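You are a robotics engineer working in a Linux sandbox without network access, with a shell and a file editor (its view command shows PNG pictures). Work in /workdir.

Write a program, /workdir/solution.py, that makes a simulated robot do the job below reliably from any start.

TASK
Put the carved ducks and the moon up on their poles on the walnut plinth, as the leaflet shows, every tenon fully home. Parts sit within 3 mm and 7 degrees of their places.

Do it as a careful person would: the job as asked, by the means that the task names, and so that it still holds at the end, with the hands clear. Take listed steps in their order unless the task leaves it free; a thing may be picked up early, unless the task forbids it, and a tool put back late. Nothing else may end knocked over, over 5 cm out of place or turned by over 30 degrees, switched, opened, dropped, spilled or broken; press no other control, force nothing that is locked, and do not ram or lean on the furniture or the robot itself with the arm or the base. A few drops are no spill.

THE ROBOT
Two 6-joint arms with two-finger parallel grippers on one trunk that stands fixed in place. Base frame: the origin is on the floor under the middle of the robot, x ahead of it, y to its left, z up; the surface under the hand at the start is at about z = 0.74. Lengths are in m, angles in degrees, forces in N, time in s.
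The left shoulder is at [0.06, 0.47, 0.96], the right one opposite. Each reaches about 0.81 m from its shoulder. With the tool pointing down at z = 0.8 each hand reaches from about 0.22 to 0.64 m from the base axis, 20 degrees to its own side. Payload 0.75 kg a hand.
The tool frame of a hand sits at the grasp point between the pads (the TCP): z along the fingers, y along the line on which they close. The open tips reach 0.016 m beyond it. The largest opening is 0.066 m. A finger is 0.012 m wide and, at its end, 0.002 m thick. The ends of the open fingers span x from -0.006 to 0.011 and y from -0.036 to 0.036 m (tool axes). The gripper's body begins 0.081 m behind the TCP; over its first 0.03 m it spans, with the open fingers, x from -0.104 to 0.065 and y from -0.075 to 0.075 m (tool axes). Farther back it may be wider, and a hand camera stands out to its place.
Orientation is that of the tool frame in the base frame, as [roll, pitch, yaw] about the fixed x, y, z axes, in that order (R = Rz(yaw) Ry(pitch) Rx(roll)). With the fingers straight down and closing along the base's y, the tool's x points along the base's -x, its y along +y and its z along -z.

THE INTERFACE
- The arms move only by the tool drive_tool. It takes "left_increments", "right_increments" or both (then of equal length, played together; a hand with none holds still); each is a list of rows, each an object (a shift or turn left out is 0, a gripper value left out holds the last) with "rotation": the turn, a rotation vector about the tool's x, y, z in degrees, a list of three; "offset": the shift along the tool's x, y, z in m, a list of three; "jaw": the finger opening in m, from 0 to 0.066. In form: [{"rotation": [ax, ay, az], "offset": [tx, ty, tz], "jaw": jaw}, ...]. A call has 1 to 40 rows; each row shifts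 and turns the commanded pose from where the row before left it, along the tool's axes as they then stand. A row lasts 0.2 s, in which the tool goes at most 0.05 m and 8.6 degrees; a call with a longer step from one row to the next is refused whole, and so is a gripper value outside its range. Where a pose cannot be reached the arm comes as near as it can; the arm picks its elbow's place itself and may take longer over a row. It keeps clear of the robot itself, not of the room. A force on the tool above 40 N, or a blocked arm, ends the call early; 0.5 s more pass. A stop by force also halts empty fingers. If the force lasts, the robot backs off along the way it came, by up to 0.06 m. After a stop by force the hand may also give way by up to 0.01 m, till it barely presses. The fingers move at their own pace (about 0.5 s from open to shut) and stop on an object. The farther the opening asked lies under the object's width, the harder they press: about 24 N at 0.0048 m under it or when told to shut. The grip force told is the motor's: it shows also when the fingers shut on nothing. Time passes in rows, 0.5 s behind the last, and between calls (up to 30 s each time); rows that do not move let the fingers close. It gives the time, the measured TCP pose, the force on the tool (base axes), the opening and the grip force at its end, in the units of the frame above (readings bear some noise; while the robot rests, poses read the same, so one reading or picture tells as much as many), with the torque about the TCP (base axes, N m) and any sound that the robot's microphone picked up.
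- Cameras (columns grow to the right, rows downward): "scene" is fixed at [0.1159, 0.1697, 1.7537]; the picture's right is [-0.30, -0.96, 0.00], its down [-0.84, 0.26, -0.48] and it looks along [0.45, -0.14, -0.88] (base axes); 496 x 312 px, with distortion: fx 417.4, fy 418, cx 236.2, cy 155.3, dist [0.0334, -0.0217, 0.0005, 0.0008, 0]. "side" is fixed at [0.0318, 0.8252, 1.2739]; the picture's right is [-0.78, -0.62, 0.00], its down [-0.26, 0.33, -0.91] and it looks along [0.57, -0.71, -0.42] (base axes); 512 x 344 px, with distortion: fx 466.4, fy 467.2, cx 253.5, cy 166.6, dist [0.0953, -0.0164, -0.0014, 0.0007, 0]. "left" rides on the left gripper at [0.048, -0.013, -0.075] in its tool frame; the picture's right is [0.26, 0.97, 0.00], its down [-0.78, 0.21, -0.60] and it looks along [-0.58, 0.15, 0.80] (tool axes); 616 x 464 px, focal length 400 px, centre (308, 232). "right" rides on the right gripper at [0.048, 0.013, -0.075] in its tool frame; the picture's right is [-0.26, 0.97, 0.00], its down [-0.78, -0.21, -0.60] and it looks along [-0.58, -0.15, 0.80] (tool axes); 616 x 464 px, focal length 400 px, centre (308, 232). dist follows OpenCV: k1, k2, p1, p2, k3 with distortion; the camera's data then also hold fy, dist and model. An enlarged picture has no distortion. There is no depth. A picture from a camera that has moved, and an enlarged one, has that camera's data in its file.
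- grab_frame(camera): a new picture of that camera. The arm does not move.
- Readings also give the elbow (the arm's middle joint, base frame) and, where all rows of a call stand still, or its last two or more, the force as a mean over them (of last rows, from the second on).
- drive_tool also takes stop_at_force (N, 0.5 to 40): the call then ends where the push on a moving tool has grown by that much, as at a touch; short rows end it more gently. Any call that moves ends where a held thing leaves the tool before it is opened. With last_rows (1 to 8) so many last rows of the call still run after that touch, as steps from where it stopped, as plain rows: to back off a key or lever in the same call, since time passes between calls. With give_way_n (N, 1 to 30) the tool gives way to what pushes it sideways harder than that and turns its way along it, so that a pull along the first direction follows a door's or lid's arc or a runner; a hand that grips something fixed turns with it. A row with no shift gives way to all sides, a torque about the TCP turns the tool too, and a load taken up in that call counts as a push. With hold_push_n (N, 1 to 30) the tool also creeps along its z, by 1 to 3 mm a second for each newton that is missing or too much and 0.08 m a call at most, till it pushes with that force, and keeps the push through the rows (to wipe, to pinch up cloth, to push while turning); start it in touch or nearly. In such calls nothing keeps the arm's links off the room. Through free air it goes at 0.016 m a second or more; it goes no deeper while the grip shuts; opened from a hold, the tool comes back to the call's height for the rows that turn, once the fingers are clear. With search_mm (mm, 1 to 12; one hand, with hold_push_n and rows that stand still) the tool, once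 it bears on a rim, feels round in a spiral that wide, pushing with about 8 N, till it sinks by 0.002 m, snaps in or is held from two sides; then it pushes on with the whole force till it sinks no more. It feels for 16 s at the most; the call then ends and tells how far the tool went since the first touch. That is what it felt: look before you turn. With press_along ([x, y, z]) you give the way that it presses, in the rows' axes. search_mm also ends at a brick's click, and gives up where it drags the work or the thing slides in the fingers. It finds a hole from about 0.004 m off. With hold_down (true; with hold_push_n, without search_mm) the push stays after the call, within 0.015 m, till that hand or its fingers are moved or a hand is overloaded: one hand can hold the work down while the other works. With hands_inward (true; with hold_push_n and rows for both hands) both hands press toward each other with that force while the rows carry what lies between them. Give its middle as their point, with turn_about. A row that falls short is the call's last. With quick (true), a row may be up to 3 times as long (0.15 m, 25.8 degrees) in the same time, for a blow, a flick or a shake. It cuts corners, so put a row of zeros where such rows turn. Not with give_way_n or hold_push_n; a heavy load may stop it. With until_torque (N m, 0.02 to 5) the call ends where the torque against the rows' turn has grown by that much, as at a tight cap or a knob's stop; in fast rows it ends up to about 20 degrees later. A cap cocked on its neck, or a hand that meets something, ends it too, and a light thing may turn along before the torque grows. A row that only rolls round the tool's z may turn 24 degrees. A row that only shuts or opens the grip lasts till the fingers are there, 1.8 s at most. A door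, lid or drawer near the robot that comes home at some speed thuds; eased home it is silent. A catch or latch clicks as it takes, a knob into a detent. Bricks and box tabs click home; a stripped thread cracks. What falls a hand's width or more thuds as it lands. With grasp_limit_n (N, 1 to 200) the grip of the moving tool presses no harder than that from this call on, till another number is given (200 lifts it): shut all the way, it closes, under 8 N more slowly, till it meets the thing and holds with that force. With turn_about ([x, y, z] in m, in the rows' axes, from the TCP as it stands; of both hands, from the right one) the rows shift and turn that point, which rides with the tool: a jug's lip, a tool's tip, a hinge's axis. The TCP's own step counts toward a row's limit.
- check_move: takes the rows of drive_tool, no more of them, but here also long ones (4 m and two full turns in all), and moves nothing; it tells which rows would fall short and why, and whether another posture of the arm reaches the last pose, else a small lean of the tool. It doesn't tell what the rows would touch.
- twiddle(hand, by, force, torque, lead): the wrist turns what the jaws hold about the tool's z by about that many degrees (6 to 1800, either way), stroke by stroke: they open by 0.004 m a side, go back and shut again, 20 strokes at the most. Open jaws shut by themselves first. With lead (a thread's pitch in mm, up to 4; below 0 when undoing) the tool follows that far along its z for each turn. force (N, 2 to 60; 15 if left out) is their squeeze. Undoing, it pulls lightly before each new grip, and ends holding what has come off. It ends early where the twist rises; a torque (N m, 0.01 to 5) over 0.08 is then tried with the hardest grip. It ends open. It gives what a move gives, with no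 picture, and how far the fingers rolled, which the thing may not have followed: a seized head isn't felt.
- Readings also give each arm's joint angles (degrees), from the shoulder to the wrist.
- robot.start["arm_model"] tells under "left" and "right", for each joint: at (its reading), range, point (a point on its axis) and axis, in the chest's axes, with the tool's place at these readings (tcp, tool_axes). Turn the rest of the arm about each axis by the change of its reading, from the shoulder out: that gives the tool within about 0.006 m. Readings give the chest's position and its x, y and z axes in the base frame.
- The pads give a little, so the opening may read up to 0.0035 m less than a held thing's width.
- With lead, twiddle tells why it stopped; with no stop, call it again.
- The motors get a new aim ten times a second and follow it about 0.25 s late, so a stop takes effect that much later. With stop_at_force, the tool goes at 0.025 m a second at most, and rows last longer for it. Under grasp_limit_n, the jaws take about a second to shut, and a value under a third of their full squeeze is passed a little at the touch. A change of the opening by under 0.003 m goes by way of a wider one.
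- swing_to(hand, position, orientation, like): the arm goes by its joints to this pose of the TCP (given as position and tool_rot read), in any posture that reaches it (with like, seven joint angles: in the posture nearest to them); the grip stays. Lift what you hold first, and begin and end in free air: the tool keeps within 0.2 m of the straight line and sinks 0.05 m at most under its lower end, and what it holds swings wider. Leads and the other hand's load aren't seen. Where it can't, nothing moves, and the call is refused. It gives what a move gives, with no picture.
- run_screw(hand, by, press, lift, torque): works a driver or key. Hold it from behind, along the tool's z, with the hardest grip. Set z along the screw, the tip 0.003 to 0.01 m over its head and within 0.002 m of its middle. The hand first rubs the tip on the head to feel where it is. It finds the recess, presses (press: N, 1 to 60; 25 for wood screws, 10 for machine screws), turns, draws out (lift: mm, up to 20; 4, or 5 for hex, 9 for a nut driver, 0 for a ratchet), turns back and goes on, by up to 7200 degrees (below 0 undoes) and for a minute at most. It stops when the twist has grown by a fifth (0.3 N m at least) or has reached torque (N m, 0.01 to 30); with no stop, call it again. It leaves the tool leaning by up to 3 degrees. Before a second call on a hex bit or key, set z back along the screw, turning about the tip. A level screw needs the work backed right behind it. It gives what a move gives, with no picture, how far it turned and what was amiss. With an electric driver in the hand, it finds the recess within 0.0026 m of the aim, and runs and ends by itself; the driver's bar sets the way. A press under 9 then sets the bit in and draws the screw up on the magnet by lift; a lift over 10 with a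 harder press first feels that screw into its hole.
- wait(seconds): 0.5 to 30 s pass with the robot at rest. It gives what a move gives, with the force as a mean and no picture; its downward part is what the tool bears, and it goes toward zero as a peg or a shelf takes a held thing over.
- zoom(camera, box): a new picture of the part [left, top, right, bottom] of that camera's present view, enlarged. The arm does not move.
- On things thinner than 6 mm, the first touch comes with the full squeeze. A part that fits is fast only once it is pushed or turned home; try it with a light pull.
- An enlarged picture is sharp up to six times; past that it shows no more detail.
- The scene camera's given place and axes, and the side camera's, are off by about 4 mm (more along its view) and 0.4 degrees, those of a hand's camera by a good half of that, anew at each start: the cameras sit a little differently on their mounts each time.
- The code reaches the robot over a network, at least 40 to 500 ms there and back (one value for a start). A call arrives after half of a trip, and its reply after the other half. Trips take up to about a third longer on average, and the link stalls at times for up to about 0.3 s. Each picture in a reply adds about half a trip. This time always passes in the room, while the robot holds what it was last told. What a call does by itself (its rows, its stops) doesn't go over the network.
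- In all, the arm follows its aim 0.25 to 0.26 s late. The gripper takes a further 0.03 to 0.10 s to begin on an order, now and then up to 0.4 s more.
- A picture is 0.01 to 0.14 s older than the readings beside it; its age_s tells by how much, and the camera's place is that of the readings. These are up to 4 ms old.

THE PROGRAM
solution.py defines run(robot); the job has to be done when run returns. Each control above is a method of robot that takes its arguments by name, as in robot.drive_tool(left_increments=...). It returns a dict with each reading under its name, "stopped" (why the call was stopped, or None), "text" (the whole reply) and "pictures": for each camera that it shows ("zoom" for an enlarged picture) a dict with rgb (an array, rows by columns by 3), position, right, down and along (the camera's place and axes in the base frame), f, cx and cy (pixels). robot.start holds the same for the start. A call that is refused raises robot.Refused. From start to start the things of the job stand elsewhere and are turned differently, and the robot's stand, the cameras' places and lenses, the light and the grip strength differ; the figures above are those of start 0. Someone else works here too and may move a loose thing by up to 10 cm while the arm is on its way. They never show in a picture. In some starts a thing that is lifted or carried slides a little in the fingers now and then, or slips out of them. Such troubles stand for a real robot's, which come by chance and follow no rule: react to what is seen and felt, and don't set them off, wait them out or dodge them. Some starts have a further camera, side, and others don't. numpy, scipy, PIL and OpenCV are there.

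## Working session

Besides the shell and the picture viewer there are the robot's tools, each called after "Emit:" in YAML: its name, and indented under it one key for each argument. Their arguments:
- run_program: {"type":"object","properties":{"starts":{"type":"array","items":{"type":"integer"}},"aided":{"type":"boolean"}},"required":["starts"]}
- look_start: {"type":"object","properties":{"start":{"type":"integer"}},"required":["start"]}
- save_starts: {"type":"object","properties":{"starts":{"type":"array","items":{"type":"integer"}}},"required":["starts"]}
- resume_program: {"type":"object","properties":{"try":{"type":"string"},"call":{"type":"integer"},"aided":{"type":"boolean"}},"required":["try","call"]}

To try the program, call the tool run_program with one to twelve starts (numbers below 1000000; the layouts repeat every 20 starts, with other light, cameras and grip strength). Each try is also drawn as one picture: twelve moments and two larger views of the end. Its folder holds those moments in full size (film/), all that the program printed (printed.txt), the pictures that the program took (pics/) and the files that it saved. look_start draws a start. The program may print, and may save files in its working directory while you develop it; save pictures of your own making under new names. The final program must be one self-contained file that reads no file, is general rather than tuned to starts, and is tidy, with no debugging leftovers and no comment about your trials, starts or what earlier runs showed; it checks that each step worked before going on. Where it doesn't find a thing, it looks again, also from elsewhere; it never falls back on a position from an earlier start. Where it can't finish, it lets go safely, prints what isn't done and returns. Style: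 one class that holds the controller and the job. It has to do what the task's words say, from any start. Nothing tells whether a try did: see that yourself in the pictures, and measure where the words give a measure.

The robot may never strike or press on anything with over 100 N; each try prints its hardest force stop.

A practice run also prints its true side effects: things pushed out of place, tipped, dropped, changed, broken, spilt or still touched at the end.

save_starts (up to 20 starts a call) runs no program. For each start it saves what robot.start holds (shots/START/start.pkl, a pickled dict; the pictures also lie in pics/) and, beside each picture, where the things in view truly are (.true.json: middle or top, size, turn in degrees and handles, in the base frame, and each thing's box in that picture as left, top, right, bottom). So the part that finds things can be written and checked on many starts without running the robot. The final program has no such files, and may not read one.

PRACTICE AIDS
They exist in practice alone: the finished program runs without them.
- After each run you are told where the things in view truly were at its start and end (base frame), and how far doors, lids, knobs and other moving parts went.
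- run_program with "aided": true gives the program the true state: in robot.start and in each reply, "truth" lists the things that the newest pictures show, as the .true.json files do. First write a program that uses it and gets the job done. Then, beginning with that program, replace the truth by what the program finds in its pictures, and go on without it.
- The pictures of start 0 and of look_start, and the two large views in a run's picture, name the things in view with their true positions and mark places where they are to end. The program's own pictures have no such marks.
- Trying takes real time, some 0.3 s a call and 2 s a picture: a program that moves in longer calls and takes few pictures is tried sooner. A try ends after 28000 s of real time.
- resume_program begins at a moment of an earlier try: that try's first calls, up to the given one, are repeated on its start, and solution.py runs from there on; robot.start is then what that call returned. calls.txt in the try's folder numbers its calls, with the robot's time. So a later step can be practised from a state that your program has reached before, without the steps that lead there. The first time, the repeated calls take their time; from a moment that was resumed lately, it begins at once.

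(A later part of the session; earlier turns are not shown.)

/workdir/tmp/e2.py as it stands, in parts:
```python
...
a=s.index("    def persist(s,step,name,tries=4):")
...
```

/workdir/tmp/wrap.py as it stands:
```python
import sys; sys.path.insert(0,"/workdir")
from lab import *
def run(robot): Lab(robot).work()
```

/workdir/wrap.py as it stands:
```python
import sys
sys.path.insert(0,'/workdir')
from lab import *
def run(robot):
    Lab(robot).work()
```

Emit:
run_program:
  starts: [70,71,72,73,74,75,76,77,78,79]

```text
start 70: the program ran to its end; ended at 2073 s after 1137 calls; force stops 0; side effects: none; picture: runs/028_start70/film.png
truly, at the start (base frame, m): walnut plinth middle [0.54, 0.129, 0.758], turned -92.0 degrees; shortest pole middle [0.527, 0.348, 0.787], turned -85.0 degrees; cherry duck body middle [0.587, -0.11, 0.767], turned -90.0 degrees; cherry duck head middle [0.523, -0.215, 0.781], turned -90.0 degrees; short pole middle [0.517, 0.478, 0.8], turned -85.0 degrees; black duck body middle [0.459, -0.11, 0.767], turned -90.0 degrees; black duck head middle [0.651, -0.215, 0.781], turned -90.0 degrees; middle pole middle [0.522, 0.413, 0.812], turned -85.0 degrees; pale duck body middle [0.523, -0.11, 0.767], turned -90.0 degrees; pale duck head middle [0.459, -0.215, 0.781], turned -90.0 degrees; long pole middle [0.616, 0.486, 0.825], turned -85.0 degrees; walnut duck body middle [0.651, -0.11, 0.767], turned -90.0 degrees; walnut duck head middle [0.587, -0.215, 0.781], turned -90.0 degrees; longest pole middle [0.622, 0.421, 0.837], turned -85.0 degrees; gilded moon middle [0.627, 0.356, 0.789], turned -85.0 degrees; duck board middle [0.555, -0.155, 0.751], turned -90.0 degrees
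truly, at the end (base frame, m): walnut plinth middle [0.54, 0.129, 0.758], turned -92.0 degrees; shortest pole middle [0.514, 0.201, 0.799], turned -1.0 degrees; cherry duck body middle [0.514, 0.21, 0.84], turned -91.0 degrees; cherry duck head middle [0.514, 0.171, 0.868], turned -92.0 degrees; short pole middle [0.509, 0.058, 0.812], turned -3.0 degrees; black duck body middle [0.509, 0.049, 0.865], turned 88.0 degrees; black duck head middle [0.51, 0.088, 0.893], turned 88.0 degrees; middle pole middle [0.572, 0.013, 0.824], turned 178.0 degrees; pale duck body middle [0.571, 0.005, 0.89], turned 88.0 degrees; pale duck head middle [0.573, 0.044, 0.918], turned 89.0 degrees; long pole middle [0.579, 0.243, 0.837], turned -92.0 degrees; walnut duck body middle [0.579, 0.251, 0.915], turned -91.0 degrees; walnut duck head middle [0.579, 0.212, 0.943], turned -91.0 degrees; longest pole middle [0.575, 0.128, 0.849], turned -91.0 degrees; gilded moon middle [0.576, 0.128, 0.946], turned -91.0 degrees; blue duster middle [0.483, 0.624, 0.755]
Setback: the pale head is not where it was.
All parts are home.

start 71: the program ran to its end; ended at 1684 s after 1070 calls; force stops 0; side effects: none; picture: runs/028_start71/film.png
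truly, at the start (base frame, m): walnut plinth middle [0.526, 0.126, 0.758], turned -92.0 degrees; shortest pole middle [0.514, 0.355, 0.787], turned -94.0 degrees; cherry duck body middle [0.587, -0.11, 0.767], turned -90.0 degrees; cherry duck head middle [0.523, -0.216, 0.781], turned -90.0 degrees; short pole middle [0.524, 0.484, 0.8], turned -94.0 degrees; black duck body middle [0.459, -0.11, 0.767], turned -90.0 degrees; black duck head middle [0.651, -0.216, 0.781], turned -90.0 degrees; middle pole middle [0.519, 0.419, 0.812], turned -94.0 degrees; pale duck body middle [0.523, -0.11, 0.767], turned -90.0 degrees; pale duck head middle [0.459, -0.216, 0.781], turned -90.0 degrees; long pole middle [0.623, 0.477, 0.825], turned -94.0 degrees; walnut duck body middle [0.651, -0.11, 0.767], turned -90.0 degrees; walnut duck head middle [0.587, -0.216, 0.781], turned -90.0 degrees; longest pole middle [0.618, 0.412, 0.837], turned -94.0 degrees; gilded moon middle [0.614, 0.347, 0.789], turned -94.0 degrees; duck board middle [0.555, -0.155, 0.751], turned -90.0 degrees
truly, at the end (base frame, m): walnut plinth middle [0.526, 0.126, 0.758], turned -92.0 degrees; shortest pole middle [0.5, 0.199, 0.799], turned -2.0 degrees; cherry duck body middle [0.501, 0.208, 0.84], turned -92.0 degrees; cherry duck head middle [0.5, 0.169, 0.868], turned -92.0 degrees; short pole middle [0.494, 0.055, 0.812], turned -3.0 degrees; black duck body middle [0.494, 0.047, 0.865], turned 88.0 degrees; black duck head middle [0.495, 0.086, 0.893], turned 88.0 degrees; middle pole middle [0.557, 0.01, 0.824], turned 178.0 degrees; pale duck body middle [0.556, 0.001, 0.89], turned 87.0 degrees; pale duck head middle [0.559, 0.04, 0.918], turned 87.0 degrees; long pole middle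 [0.566, 0.239, 0.837], turned -93.0 degrees; walnut duck body middle [0.566, 0.248, 0.915], turned -92.0 degrees; walnut duck head middle [0.564, 0.208, 0.943], turned -92.0 degrees; longest pole middle [0.561, 0.124, 0.849], turned 177.0 degrees; gilded moon middle [0.561, 0.124, 0.946], turned -93.0 degrees; blue duster middle [0.484, 0.624, 0.755]
All parts are home.

start 72: the program ran to its end; ended at 1787 s after 1087 calls; force stops 0; side effects: none; picture: runs/028_start72/film.png
truly, at the start (base frame, m): walnut plinth middle [0.55, 0.13, 0.758], turned -90.0 degrees; shortest pole middle [0.517, 0.355, 0.787], turned -95.0 degrees; cherry duck body middle [0.587, -0.11, 0.767], turned -90.0 degrees; cherry duck head middle [0.523, -0.216, 0.781], turned -90.0 degrees; short pole middle [0.529, 0.484, 0.8], turned -95.0 degrees; black duck body middle [0.459, -0.11, 0.767], turned -90.0 degrees; black duck head middle [0.651, -0.216, 0.781], turned -90.0 degrees; middle pole middle [0.523, 0.42, 0.812], turned -95.0 degrees; pale duck body middle [0.523, -0.11, 0.767], turned -90.0 degrees; pale duck head middle [0.459, -0.216, 0.781], turned -90.0 degrees; long pole middle [0.629, 0.475, 0.825], turned -95.0 degrees; walnut duck body middle [0.651, -0.11, 0.767], turned -90.0 degrees; walnut duck head middle [0.587, -0.216, 0.781], turned -90.0 degrees; longest pole middle [0.622, 0.41, 0.837], turned -95.0 degrees; gilded moon middle [0.616, 0.346, 0.789], turned -95.0 degrees; duck board middle [0.555, -0.155, 0.751], turned -90.0 degrees
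truly, at the end (base frame, m): walnut plinth middle [0.55, 0.13, 0.758], turned -90.0 degrees; shortest pole middle [0.521, 0.202, 0.799], turned 0.0 degrees; cherry duck body middle [0.522, 0.21, 0.84], turned -90.0 degrees; cherry duck head middle [0.521, 0.171, 0.868], turned -90.0 degrees; short pole middle [0.521, 0.058, 0.812], turned 0.0 degrees; black duck body middle [0.521, 0.049, 0.865], turned 90.0 degrees; black duck head middle [0.521, 0.088, 0.893], turned 90.0 degrees; middle pole middle [0.585, 0.015, 0.824], turned 180.0 degrees; pale duck body middle [0.585, 0.007, 0.89], turned 91.0 degrees; pale duck head middle [0.584, 0.046, 0.918], turned 90.0 degrees; long pole middle [0.585, 0.245, 0.837], turned 179.0 degrees; walnut duck body middle [0.585, 0.253, 0.915], turned -91.0 degrees; walnut duck head middle [0.584, 0.214, 0.943], turned -90.0 degrees; longest pole middle [0.585, 0.13, 0.849], turned 180.0 degrees; gilded moon middle [0.585, 0.13, 0.946], turned -90.0 degrees; blue duster middle [0.484, 0.624, 0.755]
All parts are home.

start 73: the program ran to its end; ended at 2080 s after 1095 calls; force stops 0; side effects: none; picture: runs/028_start73/film.png
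truly, at the start (base frame, m): walnut plinth middle [0.53, 0.126, 0.758], turned -83.0 degrees; shortest pole middle [0.51, 0.345, 0.787], turned -90.0 degrees; cherry duck body middle [0.587, -0.11, 0.767], turned -90.0 degrees; cherry duck head middle [0.523, -0.216, 0.781], turned -90.0 degrees; short pole middle [0.51, 0.475, 0.8], turned -90.0 degrees; black duck body middle [0.459, -0.11, 0.767], turned -90.0 degrees; black duck head middle [0.651, -0.216, 0.781], turned -90.0 degrees; middle pole middle [0.51, 0.41, 0.812], turned -90.0 degrees; pale duck body middle [0.523, -0.11, 0.767], turned -90.0 degrees; pale duck head middle [0.459, -0.216, 0.781], turned -90.0 degrees; long pole middle [0.61, 0.475, 0.825], turned -90.0 degrees; walnut duck body middle [0.651, -0.11, 0.767], turned -90.0 degrees; walnut duck head middle [0.587, -0.216, 0.781], turned -90.0 degrees; longest pole middle [0.61, 0.41, 0.837], turned -90.0 degrees; gilded moon middle [0.61, 0.345, 0.789], turned -90.0 degrees; duck board middle [0.555, -0.155, 0.751], turned -90.0 degrees
truly, at the end (base frame, m): walnut plinth middle [0.53, 0.126, 0.758], turned -83.0 degrees; shortest pole middle [0.493, 0.194, 0.799], turned 7.0 degrees; cherry duck body middle [0.493, 0.202, 0.84], turned -83.0 degrees; cherry duck head middle [0.498, 0.163, 0.868], turned -83.0 degrees; short pole middle [0.51, 0.051, 0.812], turned 7.0 degrees; black duck body middle [0.511, 0.043, 0.865], turned 96.0 degrees; black duck head middle [0.507, 0.081, 0.893], turned 96.0 degrees; middle pole middle [0.579, 0.016, 0.824], turned -83.0 degrees; pale duck body middle [0.579, 0.008, 0.89], turned 97.0 degrees; pale duck head middle [0.575, 0.047, 0.918], turned 97.0 degrees; long pole middle [0.552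, 0.244, 0.837], turned -83.0 degrees; walnut duck body middle [0.551, 0.253, 0.915], turned -83.0 degrees; walnut duck head middle [0.556, 0.214, 0.943], turned -83.0 degrees; longest pole middle [0.565, 0.13, 0.849], turned -83.0 degrees; gilded moon middle [0.565, 0.13, 0.946], turned -83.0 degrees; blue duster middle [0.484, 0.624, 0.755]
All parts are home.

start 74: the program ran to its end; ended at 1946 s after 1061 calls; force stops 0; side effects: none; picture: runs/028_start74/film.png
truly, at the start (base frame, m): walnut plinth middle [0.536, 0.133, 0.758], turned -93.0 degrees; shortest pole middle [0.516, 0.348, 0.787], turned -87.0 degrees; cherry duck body middle [0.587, -0.11, 0.767], turned -90.0 degrees; cherry duck head middle [0.523, -0.215, 0.781], turned -90.0 degrees; short pole middle [0.509, 0.478, 0.8], turned -87.0 degrees; black duck body middle [0.459, -0.11, 0.767], turned -90.0 degrees; black duck head middle [0.651, -0.215, 0.781], turned -90.0 degrees; middle pole middle [0.512, 0.413, 0.812], turned -87.0 degrees; pale duck body middle [0.523, -0.11, 0.767], turned -90.0 degrees; pale duck head middle [0.459, -0.215, 0.781], turned -90.0 degrees; long pole middle [0.609, 0.483, 0.825], turned -87.0 degrees; walnut duck body middle [0.651, -0.11, 0.767], turned -90.0 degrees; walnut duck head middle [0.587, -0.215, 0.781], turned -90.0 degrees; longest pole middle [0.612, 0.419, 0.837], turned -87.0 degrees; gilded moon middle [0.616, 0.354, 0.789], turned -87.0 degrees; duck board middle [0.555, -0.155, 0.751], turned -90.0 degrees
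truly, at the end (base frame, m): walnut plinth middle [0.536, 0.133, 0.758], turned -93.0 degrees; shortest pole middle [0.512, 0.207, 0.799], turned -3.0 degrees; cherry duck body middle [0.513, 0.215, 0.84], turned -94.0 degrees; cherry duck head middle [0.51, 0.176, 0.868], turned -93.0 degrees; short pole middle [0.504, 0.063, 0.812], turned -3.0 degrees; black duck body middle [0.503, 0.055, 0.865], turned 86.0 degrees; black duck head middle [0.506, 0.094, 0.893], turned 87.0 degrees; middle pole middle [0.565, 0.016, 0.824], turned 177.0 degrees; pale duck body middle [0.565, 0.008, 0.89], turned 87.0 degrees; pale duck head middle [0.567, 0.047, 0.918], turned 87.0 degrees; long pole middle [0.578, 0.246, 0.837], turned -93.0 degrees; walnut duck body middle [0.579, 0.254, 0.915], turned -93.0 degrees; walnut duck head middle [0.577, 0.215, 0.943], turned -93.0 degrees; longest pole middle [0.572, 0.131, 0.849], turned -93.0 degrees; gilded moon middle [0.572, 0.131, 0.946], turned -93.0 degrees; blue duster middle [0.483, 0.624, 0.755]
All parts are home.

start 75: the program ran to its end; ended at 2485 s after 1633 calls; force stops 0; side effects: none; picture: runs/028_start75/film.png
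truly, at the start (base frame, m): walnut plinth middle [0.536, 0.133, 0.758], turned -91.0 degrees; shortest pole middle [0.506, 0.357, 0.787], turned -98.0 degrees; cherry duck body middle [0.587, -0.11, 0.767], turned -90.0 degrees; cherry duck head middle [0.523, -0.216, 0.781], turned -90.0 degrees; short pole middle [0.524, 0.486, 0.8], turned -98.0 degrees; black duck body middle [0.459, -0.11, 0.767], turned -90.0 degrees; black duck head middle [0.651, -0.216, 0.781], turned -90.0 degrees; middle pole middle [0.515, 0.421, 0.812], turned -98.0 degrees; pale duck body middle [0.523, -0.11, 0.767], turned -90.0 degrees; pale duck head middle [0.459, -0.216, 0.781], turned -90.0 degrees; long pole middle [0.623, 0.472, 0.825], turned -98.0 degrees; walnut duck body middle [0.651, -0.11, 0.767], turned -90.0 degrees; walnut duck head middle [0.587, -0.216, 0.781], turned -90.0 degrees; longest pole middle [0.614, 0.407, 0.837], turned -98.0 degrees; gilded moon middle [0.605, 0.343, 0.789], turned -98.0 degrees; duck board middle [0.555, -0.155, 0.751], turned -90.0 degrees
truly, at the end (base frame, m): walnut plinth middle [0.536, 0.133, 0.758], turned -91.0 degrees; shortest pole middle [0.509, 0.205, 0.799], turned -1.0 degrees; cherry duck body middle [0.509, 0.214, 0.84], turned -90.0 degrees; cherry duck head middle [0.509, 0.175, 0.868], turned -90.0 degrees; short pole middle [0.506, 0.061, 0.812], turned -1.0 degrees; black duck body middle [0.506, 0.053, 0.865], turned 89.0 degrees; black duck head middle [0.507, 0.092, 0.893], turned 89.0 degrees; middle pole middle [0.569, 0.017, 0.824], turned 179.0 degrees; pale duck body middle [0.569, 0.008, 0.89], turned 88.0 degrees; pale duck head middle [0.57, 0.047, 0.918], turned 89.0 degrees; long pole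 middle [0.574, 0.247, 0.837], turned 179.0 degrees; walnut duck body middle [0.574, 0.255, 0.915], turned -91.0 degrees; walnut duck head middle [0.573, 0.216, 0.943], turned -91.0 degrees; longest pole middle [0.571, 0.132, 0.849], turned 179.0 degrees; gilded moon middle [0.571, 0.131, 0.946], turned -91.0 degrees; blue duster middle [0.484, 0.624, 0.755]
Setback: the black body did not go into its seat.
Setback: the black body did not go into its seat.
Setback: the black body did not go into its seat.
All parts are home.

start 76: the program ran to its end; ended at 1733 s after 1108 calls; force stops 0; side effects: none; picture: runs/028_start76/film.png
truly, at the start (base frame, m): walnut plinth middle [0.55, 0.13, 0.758], turned -90.0 degrees; shortest pole middle [0.518, 0.349, 0.787], turned -89.0 degrees; cherry duck body middle [0.587, -0.11, 0.767], turned -90.0 degrees; cherry duck head middle [0.523, -0.216, 0.781], turned -90.0 degrees; short pole middle [0.516, 0.479, 0.8], turned -89.0 degrees; black duck body middle [0.459, -0.11, 0.767], turned -90.0 degrees; black duck head middle [0.651, -0.216, 0.781], turned -90.0 degrees; middle pole middle [0.517, 0.414, 0.812], turned -89.0 degrees; pale duck body middle [0.523, -0.11, 0.767], turned -90.0 degrees; pale duck head middle [0.459, -0.216, 0.781], turned -90.0 degrees; long pole middle [0.616, 0.481, 0.825], turned -89.0 degrees; walnut duck body middle [0.651, -0.11, 0.767], turned -90.0 degrees; walnut duck head middle [0.587, -0.216, 0.781], turned -90.0 degrees; longest pole middle [0.617, 0.416, 0.837], turned -89.0 degrees; gilded moon middle [0.618, 0.351, 0.789], turned -89.0 degrees; duck board middle [0.555, -0.155, 0.751], turned -90.0 degrees
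truly, at the end (base frame, m): walnut plinth middle [0.55, 0.13, 0.758], turned -90.0 degrees; shortest pole middle [0.521, 0.202, 0.799], turned 0.0 degrees; cherry duck body middle [0.521, 0.21, 0.84], turned -90.0 degrees; cherry duck head middle [0.521, 0.171, 0.868], turned -90.0 degrees; short pole middle [0.521, 0.058, 0.812], turned 0.0 degrees; black duck body middle [0.521, 0.05, 0.865], turned 93.0 degrees; black duck head middle [0.52, 0.089, 0.893], turned 90.0 degrees; middle pole middle [0.585, 0.015, 0.824], turned -180.0 degrees; pale duck body middle [0.585, 0.006, 0.89], turned 90.0 degrees; pale duck head middle [0.585, 0.045, 0.918], turned 90.0 degrees; long pole middle [0.585, 0.245, 0.837], turned -90.0 degrees; walnut duck body middle [0.585, 0.253, 0.915], turned -90.0 degrees; walnut duck head middle [0.585, 0.214, 0.943], turned -90.0 degrees; longest pole middle [0.585, 0.13, 0.849], turned -90.0 degrees; gilded moon middle [0.585, 0.13, 0.946], turned -90.0 degrees; blue duster middle [0.484, 0.624, 0.755]
All parts are home.

start 77: the program ran to its end; ended at 1771 s after 1092 calls; force stops 0; side effects: none; picture: runs/028_start77/film.png
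truly, at the start (base frame, m): walnut plinth middle [0.55, 0.132, 0.758], turned -98.0 degrees; shortest pole middle [0.51, 0.345, 0.787], turned -90.0 degrees; cherry duck body middle [0.587, -0.11, 0.767], turned -90.0 degrees; cherry duck head middle [0.523, -0.216, 0.781], turned -90.0 degrees; short pole middle [0.51, 0.475, 0.8], turned -90.0 degrees; black duck body middle [0.459, -0.11, 0.767], turned -90.0 degrees; black duck head middle [0.651, -0.216, 0.781], turned -90.0 degrees; middle pole middle [0.51, 0.41, 0.812], turned -90.0 degrees; pale duck body middle [0.523, -0.11, 0.767], turned -90.0 degrees; pale duck head middle [0.459, -0.216, 0.781], turned -90.0 degrees; long pole middle [0.61, 0.475, 0.825], turned -90.0 degrees; walnut duck body middle [0.651, -0.11, 0.767], turned -90.0 degrees; walnut duck head middle [0.587, -0.216, 0.781], turned -90.0 degrees; longest pole middle [0.61, 0.41, 0.837], turned -90.0 degrees; gilded moon middle [0.61, 0.345, 0.789], turned -90.0 degrees; duck board middle [0.555, -0.155, 0.751], turned -90.0 degrees
truly, at the end (base frame, m): walnut plinth middle [0.55, 0.132, 0.758], turned -98.0 degrees; shortest pole middle [0.531, 0.207, 0.799], turned -8.0 degrees; cherry duck body middle [0.532, 0.216, 0.84], turned -97.0 degrees; cherry duck head middle [0.527, 0.177, 0.868], turned -98.0 degrees; short pole middle [0.512, 0.064, 0.812], turned -9.0 degrees; black duck body middle [0.51, 0.055, 0.865], turned 80.0 degrees; black duck head middle [0.517, 0.094, 0.893], turned 81.0 degrees; middle pole middle [0.569, 0.013, 0.824], turned 172.0 degrees; pale duck body middle [0.568, 0.005, 0.89], turned 82.0 degrees; pale duck head middle [0.573, 0.044, 0.918], turned 83.0 degrees; long pole middle [0.6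, 0.241, 0.837], turned -97.0 degrees; walnut duck body middle [0.601, 0.249, 0.915], turned -97.0 degrees; walnut duck head middle [0.596, 0.21, 0.943], turned -97.0 degrees; longest pole middle [0.584, 0.127, 0.849], turned -98.0 degrees; gilded moon middle [0.584, 0.127, 0.946], turned -98.0 degrees; blue duster middle [0.484, 0.624, 0.755]
All parts are home.

start 78: the program ran to its end; ended at 1909 s after 1165 calls; force stops 0; side effects: none; picture: runs/028_start78/film.png
truly, at the start (base frame, m): walnut plinth middle [0.529, 0.128, 0.758], turned -90.0 degrees; shortest pole middle [0.51, 0.361, 0.787], turned -95.0 degrees; cherry duck body middle [0.587, -0.11, 0.767], turned -90.0 degrees; cherry duck head middle [0.523, -0.216, 0.781], turned -90.0 degrees; short pole middle [0.522, 0.49, 0.8], turned -95.0 degrees; black duck body middle [0.459, -0.11, 0.767], turned -90.0 degrees; black duck head middle [0.651, -0.216, 0.781], turned -90.0 degrees; middle pole middle [0.516, 0.426, 0.812], turned -95.0 degrees; pale duck body middle [0.523, -0.11, 0.767], turned -90.0 degrees; pale duck head middle [0.459, -0.216, 0.781], turned -90.0 degrees; long pole middle [0.622, 0.481, 0.825], turned -95.0 degrees; walnut duck body middle [0.651, -0.11, 0.767], turned -90.0 degrees; walnut duck head middle [0.587, -0.216, 0.781], turned -90.0 degrees; longest pole middle [0.616, 0.417, 0.837], turned -95.0 degrees; gilded moon middle [0.61, 0.352, 0.789], turned -95.0 degrees; green t-shirt middle [0.608, -0.36, 0.784]
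truly, at the end (base frame, m): walnut plinth middle [0.529, 0.128, 0.758], turned -90.0 degrees; shortest pole middle [0.499, 0.2, 0.799], turned 0.0 degrees; cherry duck body middle [0.499, 0.209, 0.84], turned -90.0 degrees; cherry duck head middle [0.499, 0.17, 0.868], turned -90.0 degrees; short pole middle [0.5, 0.056, 0.812], turned 0.0 degrees; black duck body middle [0.5, 0.048, 0.865], turned 90.0 degrees; black duck head middle [0.5, 0.087, 0.893], turned 90.0 degrees; middle pole middle [0.564, 0.014, 0.824], turned -179.0 degrees; pale duck body middle [0.565, 0.005, 0.89], turned 91.0 degrees; pale duck head middle [0.565, 0.044, 0.918], turned 91.0 degrees; long pole middle [0.563, 0.243, 0.837], turned -179.0 degrees; walnut duck body middle [0.563, 0.252, 0.915], turned -90.0 degrees; walnut duck head middle [0.563, 0.213, 0.943], turned -90.0 degrees; longest pole middle [0.564, 0.129, 0.849], turned -179.0 degrees; gilded moon middle [0.564, 0.128, 0.946], turned -90.0 degrees; blue duster middle [0.484, 0.624, 0.755]
All parts are home.

start 79: the program ran to its end; ended at 2007 s after 1155 calls; force stops 0; side effects: none; picture: runs/028_start79/film.png
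truly, at the start (base frame, m): walnut plinth middle [0.526, 0.132, 0.758], turned -98.0 degrees; shortest pole middle [0.523, 0.352, 0.787], turned -94.0 degrees; cherry duck body middle [0.587, -0.11, 0.767], turned -90.0 degrees; cherry duck head middle [0.523, -0.216, 0.781], turned -90.0 degrees; short pole middle [0.532, 0.481, 0.8], turned -94.0 degrees; black duck body middle [0.459, -0.11, 0.767], turned -90.0 degrees; black duck head middle [0.651, -0.216, 0.781], turned -90.0 degrees; middle pole middle [0.528, 0.416, 0.812], turned -94.0 degrees; pale duck body middle [0.523, -0.11, 0.767], turned -90.0 degrees; pale duck head middle [0.459, -0.216, 0.781], turned -90.0 degrees; long pole middle [0.632, 0.474, 0.825], turned -94.0 degrees; walnut duck body middle [0.651, -0.11, 0.767], turned -90.0 degrees; walnut duck head middle [0.587, -0.216, 0.781], turned -90.0 degrees; longest pole middle [0.627, 0.41, 0.837], turned -94.0 degrees; gilded moon middle [0.623, 0.345, 0.789], turned -94.0 degrees; blue duster middle [0.484, 0.624, 0.755]
truly, at the end (base frame, m): walnut plinth middle [0.526, 0.133, 0.758], turned -98.0 degrees; shortest pole middle [0.507, 0.208, 0.799], turned -8.0 degrees; cherry duck body middle [0.508, 0.217, 0.84], turned -99.0 degrees; cherry duck head middle [0.502, 0.178, 0.868], turned -98.0 degrees; short pole middle [0.487, 0.065, 0.812], turned -8.0 degrees; black duck body middle [0.486, 0.057, 0.865], turned 81.0 degrees; black duck head middle [0.492, 0.096, 0.893], turned 82.0 degrees; middle pole middle [0.545, 0.014, 0.824], turned 172.0 degrees; pale duck body middle [0.543, 0.006, 0.89], turned 82.0 degrees; pale duck head middle [0.549, 0.044, 0.918], turned 82.0 degrees; long pole middle [0.576, 0.242,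 0.837], turned -98.0 degrees; walnut duck body middle [0.578, 0.25, 0.915], turned -98.0 degrees; walnut duck head middle [0.573, 0.212, 0.943], turned -98.0 degrees; longest pole middle [0.561, 0.128, 0.849], turned -98.0 degrees; gilded moon middle [0.561, 0.127, 0.946], turned -98.0 degrees; blue duster middle [0.484, 0.624, 0.755]
All parts are home.
```

```bash
cd /workdir; ls runs/028_start75 | head; ls runs/028_start75/pics | wc -l; cat runs/028_start75/printed.txt; head -5 runs/028_start75/calls.txt; ls runs/028_start75/film
```

```text
calls.txt
film
film.png
pics
printed.txt
solution.py
936
Setback: the black body did not go into its seat.
Setback: the black body did not go into its seat.
Setback: the black body did not go into its seat.
All parts are home.
1 1.3 s zoom
2 5.5 s drive_tool
3 5.5 s zoom
4 8.9 s drive_tool
5 9.0 s zoom
00_0s.png
01_58s.png
02_114s.png
03_196s.png
04_329s.png
05_515s.png
06_857s.png
07_1074s.png
08_1322s.png
09_1637s.png
10_2024s.png
11_2485s.png
```

View /workdir/runs/028_start75/film.png

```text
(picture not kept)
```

```bash
cd /workdir && awk '$2>980 && $2<1200' runs/028_start75/calls.txt | awk '{printf "%s:%s:%s ",$1,$2,substr($4,1,1)}'; echo; ls runs/028_start75/pics | head -6; python3 - <<'EOF'
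import json,glob
for f in sorted(glob.glob('/workdir/runs/028_start75/pics/*.json'))[:3]: print(f,open(f).read()[:400])
EOF
```

```text
635:986.0:d 636:986.8:d 637:987.7:d 638:987.8:z 639:989.7:d 640:990.5:d 641:991.3:d 642:991.4:z 643:993.8:d 644:995.1:d 645:996.7:d 646:998.3:d 647:999.1:d 648:1000.1:d 649:1002.7:d 650:1005.9:d 651:1007.3:d 652:1008.1:d 653:1008.9:d 654:1009.0:z 655:1017.9:d 656:1026.6:d 657:1027.4:d 658:1028.2:d 659:1028.3:z 660:1028.4:z 661:1030.8:d 662:1031.5:d 663:1032.4:d 664:1032.5:z 665:1032.6:z 666:1035.5:d 667:1036.7:d 668:1038.3:d 669:1039.9:d 670:1041.5:d 671:1042.3:d 672:1043.3:d 673:1044.1:d 674:1045.1:d 675:1046.9:d 676:1047.7:d 677:1048.5:d 678:1048.8:z 679:1049.0:z 680:1056.2:d 681:1065.3:d 682:1069.2:d 683:1073.5:d 684:1074.3:d 685:1075.1:d 686:1075.2:z 687:1075.4:z 688:1079.4:d 689:1081.0:d 690:1081.8:d 691:1082.6:d 692:1082.7:z 693:1082.9:z 694:1083.2:z 695:1083.4:z 696:1088.9:d 697:1090.5:d 698:1091.9:d 699:1093.5:d 700:1094.7:d 701:1095.5:d 702:1096.7:d 703:1097.7:d 704:1098.6:d 705:1099.5:d 706:1099.6:z 707:1099.8:z 708:1103.8:d 709:1105.5:d 710:1106.2:d 711:1107.0:d 712:1107.1:z 713:1107.3:z 714:1107.5:z 715:1107.6:z 716:1112.3:d 717:1113.9:d 718:1115.5:d 719:1116.9:d 720:1118.7:d 721:1120.3:d 722:1121.9:d 723:1122.7:d 724:1123.5:d 725:1124.3:d 726:1124.4:z 727:1124.5:z 728:1128.6:d 729:1130.2:d 730:1131.0:d 731:1131.8:d 732:1131.9:z 733:1132.0:z 734:1132.2:z 735:1132.3:z 736:1137.7:d 737:1139.3:d 738:1140.8:d 739:1142.3:d 740:1143.5:d 741:1144.9:d 742:1146.1:d 743:1147.1:d 744:1148.1:d 745:1148.9:d 746:1149.7:d 747:1149.9:z 748:1150.0:z 749:1154.4:d 750:1156.0:d 751:1156.8:d 752:1157.6:d 753:1157.7:z 754:1157.9:z 755:1158.0:z 756:1158.2:z 757:1163.5:d 758:1165.1:d 759:1166.5:d 760:1167.5:d 761:1169.2:d 762:1170.6:d 763:1171.8:d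 764:1173.3:d 765:1174.3:d 766:1175.1:d 767:1175.9:d 768:1176.0:z 769:1176.2:z 770:1179.3:d 771:1180.9:d 772:1182.5:d 773:1183.3:d 774:1184.2:d 775:1184.2:z 776:1184.4:z 777:1184.5:z 778:1184.7:z 779:1189.0:d 780:1190.3:d 781:1191.3:d 782:1192.5:d 783:1193.9:d 784:1195.4:d 785:1196.6:d 786:1197.6:d 787:1198.4:d 788:1199.2:d 789:1199.3:z 790:1199.5:z 
000_left.json
000_left.png
000_right.json
000_right.png
000_scene.json
000_scene.png
/workdir/runs/028_start75/pics/000_left.json {"position": [0.2971, 0.0608, 1.0361], "right": [-0.2519, 0.9675, 0.0224], "down": [0.7852, 0.1908, 0.589], "along": [0.5655, 0.166, -0.8078], "f": 400.3, "cx": 308.0, "cy": 232.0, "age_s": 0.076}
/workdir/runs/028_start75/pics/000_right.json {"position": [0.2621, -0.1587, 1.1639], "right": [0.2502, 0.968, -0.0186], "down": [0.785, -0.1916, 0.5891], "along": [0.5667, -0.162, -0.8079], "f": 400.3, "cx": 308.0, "cy": 232.0, "age_s": 0.081}
/workdir/runs/028_start75/pics/000_scene.json {"position": [0.1785, 0.1632, 1.7829], "right": [-0.2952, -0.9554, 0.0], "down": [-0.8719, 0.2694, -0.4088], "along": [0.3906, -0.1207, -0.9126], "f": 429.0, "cx": 236.2, "cy": 155.3, "fy": 429.6, "dist": [0.0334, -0.0217, 0.0005, 0.0008, 0], "model": "radial", "age_s": 0.074}
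```

```bash
cd /workdir && ls runs/028_start75/pics | grep png | sed -n '205,250p' | tr '\n' ' '; python3 - <<'EOF'
import cv2,glob,numpy as np
calls=[l.split() for l in open('/workdir/runs/028_start75/calls.txt')]
z=[int(c[0]) for c in calls if c[3]=='zoom']
fs=sorted(f for f in glob.glob('/workdir/runs/028_start75/pics/*.png') if '000_' not in f)
print(len(z),len(fs),fs[:3])
m=dict(zip(z,fs))
ims=[]
for k in (686,687,692,693,694,695,706,707,712,713,726,727):
    im=cv2.imread(m[k]); im=cv2.resize(im,(462,348)); cv2.putText(im,str(k),(5,20),0,.7,(0,255,255),2); ims.append(im)
cv2.imwrite('/workdir/tmp/a.png',np.vstack([np.hstack(ims[i:i+4]) for i in range(0,12,4)]))
EOF
```

```text
1568_zoom.png 1575_zoom.png 1576_zoom.png 157_zoom.png 1582_zoom.png 1583_zoom.png 1584_zoom.png 1585_zoom.png 1589_zoom.png 158_zoom.png 1593_zoom.png 1605_zoom.png 1611_zoom.png 1612_zoom.png 1616_zoom.png 1617_zoom.png 1631_zoom.png 1632_zoom.png 1640_zoom.png 1641_zoom.png 1646_zoom.png 1647_zoom.png 1648_zoom.png 1649_zoom.png 1658_zoom.png 1659_zoom.png 165_zoom.png 1665_zoom.png 1666_zoom.png 1667_zoom.png 1668_zoom.png 166_zoom.png 1672_zoom.png 1676_zoom.png 167_zoom.png 168_zoom.png 1690_zoom.png 1691_zoom.png 1696_zoom.png 1697_zoom.png 1698_zoom.png 173_zoom.png 177_zoom.png 190_zoom.png 196_zoom.png 197_zoom.png 464 463 ['/workdir/runs/028_start75/pics/001_zoom.png', '/workdir/runs/028_start75/pics/004_zoom.png', '/workdir/runs/028_start75/pics/006_zoom.png']
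```

View /workdir/tmp/a.png

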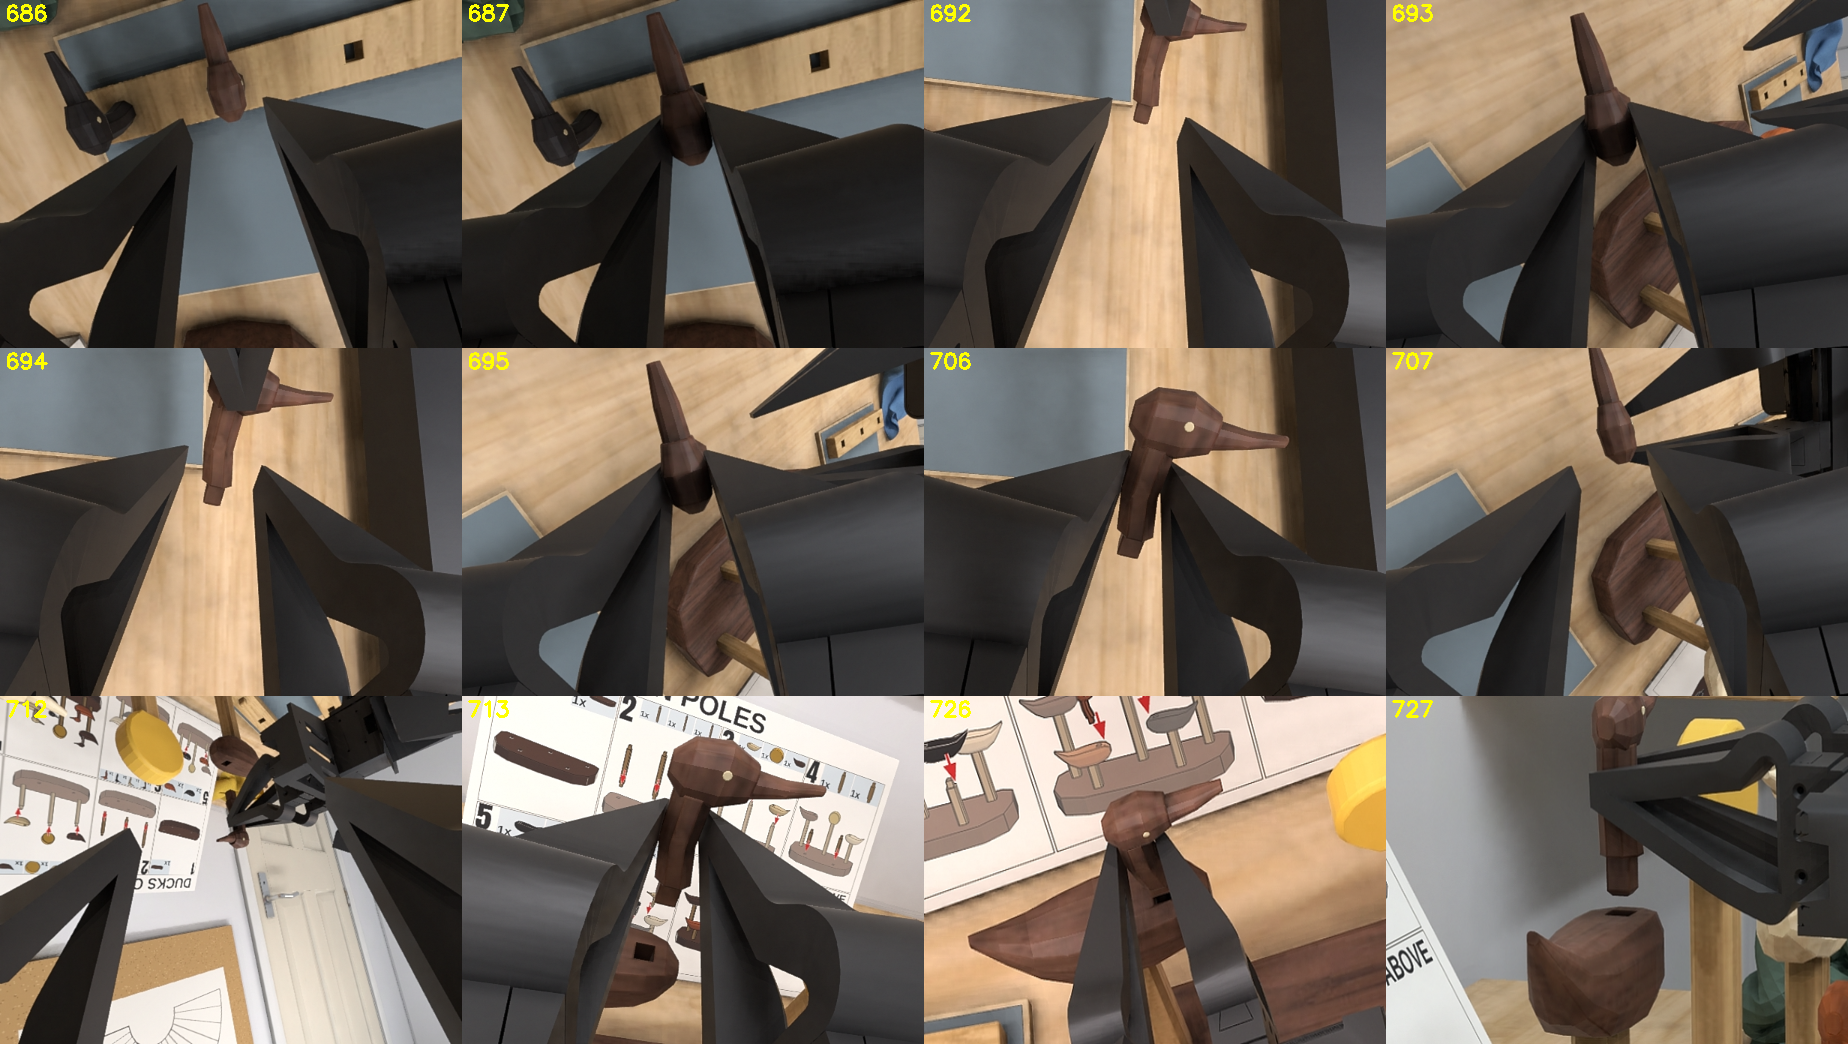

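```bash
cd /workdir && cat > pv.py <<'EOF'
import cv2,glob,numpy as np,sys,os
run=glob.glob('/workdir/runs/'+sys.argv[1].replace('_','_start'))[0]
calls=[l.split() for l in open(run+'/calls.txt')]
z=[int(c[0]) for c in calls if c[3]=='zoom']
fs=sorted((f for f in glob.glob(run+'/pics/*.png') if not os.path.basename(f).startswith('000_')),key=lambda f:int(os.path.basename(f).split('_')[0]))
m=dict(zip(z,fs)); ims=[]
for k in map(int,sys.argv[2:]):
    im=cv2.imread(m[k]); im=cv2.resize(im,(462,348)); cv2.putText(im,str(k),(5,20),0,.7,(0,255,255),2); ims.append(im)
while len(ims)%4: ims.append(ims[0]*0)
cv2.imwrite('/workdir/tmp/a.png',np.vstack([np.hstack(ims[i:i+4]) for i in range(0,len(ims),4)]))
EOF
python3 pv.py 028_75 686 687 692 693 694 695 706 707 712 713 726 727
```

```text
(no output)
```

View /workdir/tmp/a.png

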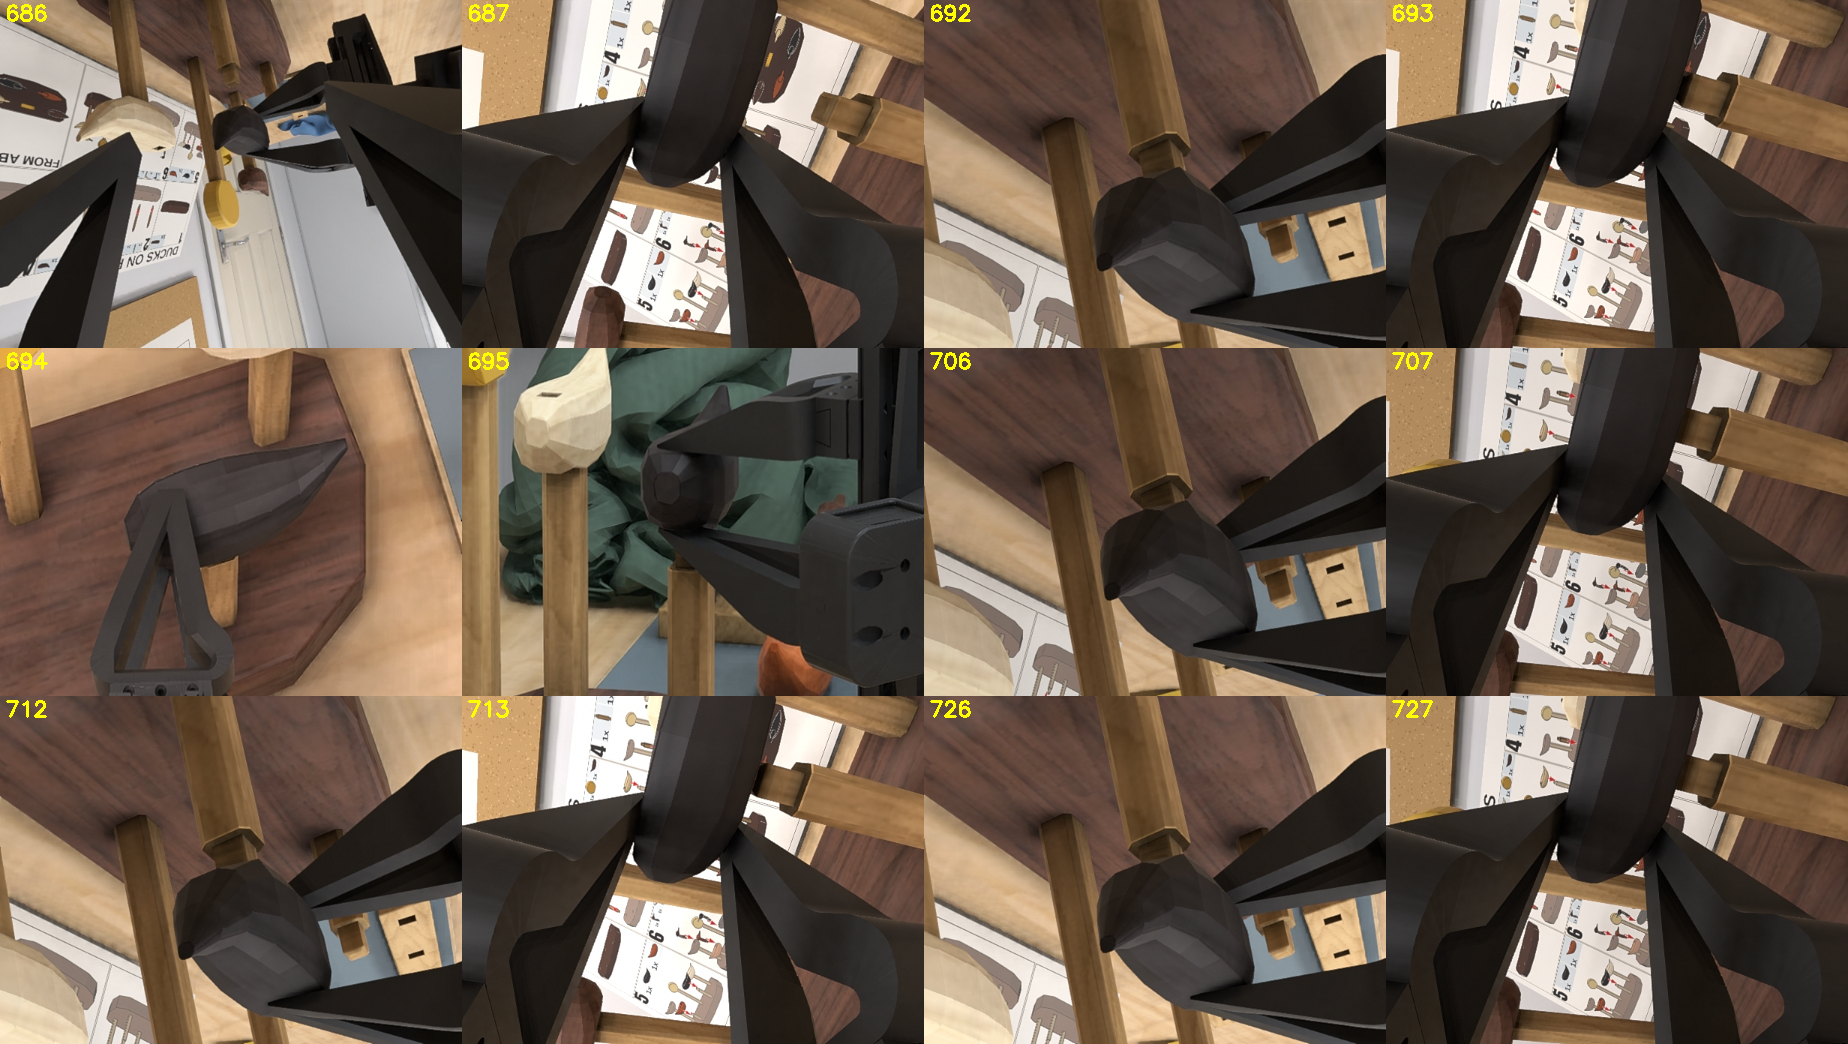

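```bash
cd /workdir && cp wrap.py solution.py
```

```text
(no output)
```

Emit:
run_program:
  starts: [75]

```text
start 75: the program ran to its end; ended at 1721 s after 1059 calls; force stops 0; side effects: none; picture: runs/029_start75/film.png
truly, at the start (base frame, m): walnut plinth middle [0.536, 0.133, 0.758], turned -91.0 degrees; shortest pole middle [0.506, 0.357, 0.787], turned -98.0 degrees; cherry duck body middle [0.587, -0.11, 0.767], turned -90.0 degrees; cherry duck head middle [0.523, -0.216, 0.781], turned -90.0 degrees; short pole middle [0.524, 0.486, 0.8], turned -98.0 degrees; black duck body middle [0.459, -0.11, 0.767], turned -90.0 degrees; black duck head middle [0.651, -0.216, 0.781], turned -90.0 degrees; middle pole middle [0.515, 0.421, 0.812], turned -98.0 degrees; pale duck body middle [0.523, -0.11, 0.767], turned -90.0 degrees; pale duck head middle [0.459, -0.216, 0.781], turned -90.0 degrees; long pole middle [0.623, 0.472, 0.825], turned -98.0 degrees; walnut duck body middle [0.651, -0.11, 0.767], turned -90.0 degrees; walnut duck head middle [0.587, -0.216, 0.781], turned -90.0 degrees; longest pole middle [0.614, 0.407, 0.837], turned -98.0 degrees; gilded moon middle [0.605, 0.343, 0.789], turned -98.0 degrees; duck board middle [0.555, -0.155, 0.751], turned -90.0 degrees
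truly, at the end (base frame, m): walnut plinth middle [0.536, 0.133, 0.758], turned -91.0 degrees; shortest pole middle [0.509, 0.205, 0.799], turned -1.0 degrees; cherry duck body middle [0.509, 0.213, 0.84], turned -91.0 degrees; cherry duck head middle [0.508, 0.174, 0.868], turned -91.0 degrees; short pole middle [0.506, 0.061, 0.812], turned -1.0 degrees; black duck body middle [0.505, 0.053, 0.865], turned 88.0 degrees; black duck head middle [0.507, 0.092, 0.893], turned 89.0 degrees; middle pole middle [0.568, 0.017, 0.824], turned 179.0 degrees; pale duck body middle [0.568, 0.009, 0.89], turned 89.0 degrees; pale duck head middle [0.568, 0.048, 0.918], turned 89.0 degrees; long pole middle [0.573, 0.247, 0.837], turned 179.0 degrees; walnut duck body middle [0.574, 0.256, 0.915], turned -91.0 degrees; walnut duck head middle [0.573, 0.217, 0.943], turned -91.0 degrees; longest pole middle [0.571, 0.132, 0.849], turned 179.0 degrees; gilded moon middle [0.571, 0.132, 0.946], turned -91.0 degrees; blue duster middle [0.484, 0.624, 0.755]
All parts are home.
survey:47 middleP:70 longestP:85 longP:84 paleB:170 moon:87 walnutB:141 shortP:84 shortestP:89 blackB:120 cherryB:118 paleH:124 cherryH:135 walnutH:161 blackH:143 return:39 review:23 real 2764 cpu 484 MB 277
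```

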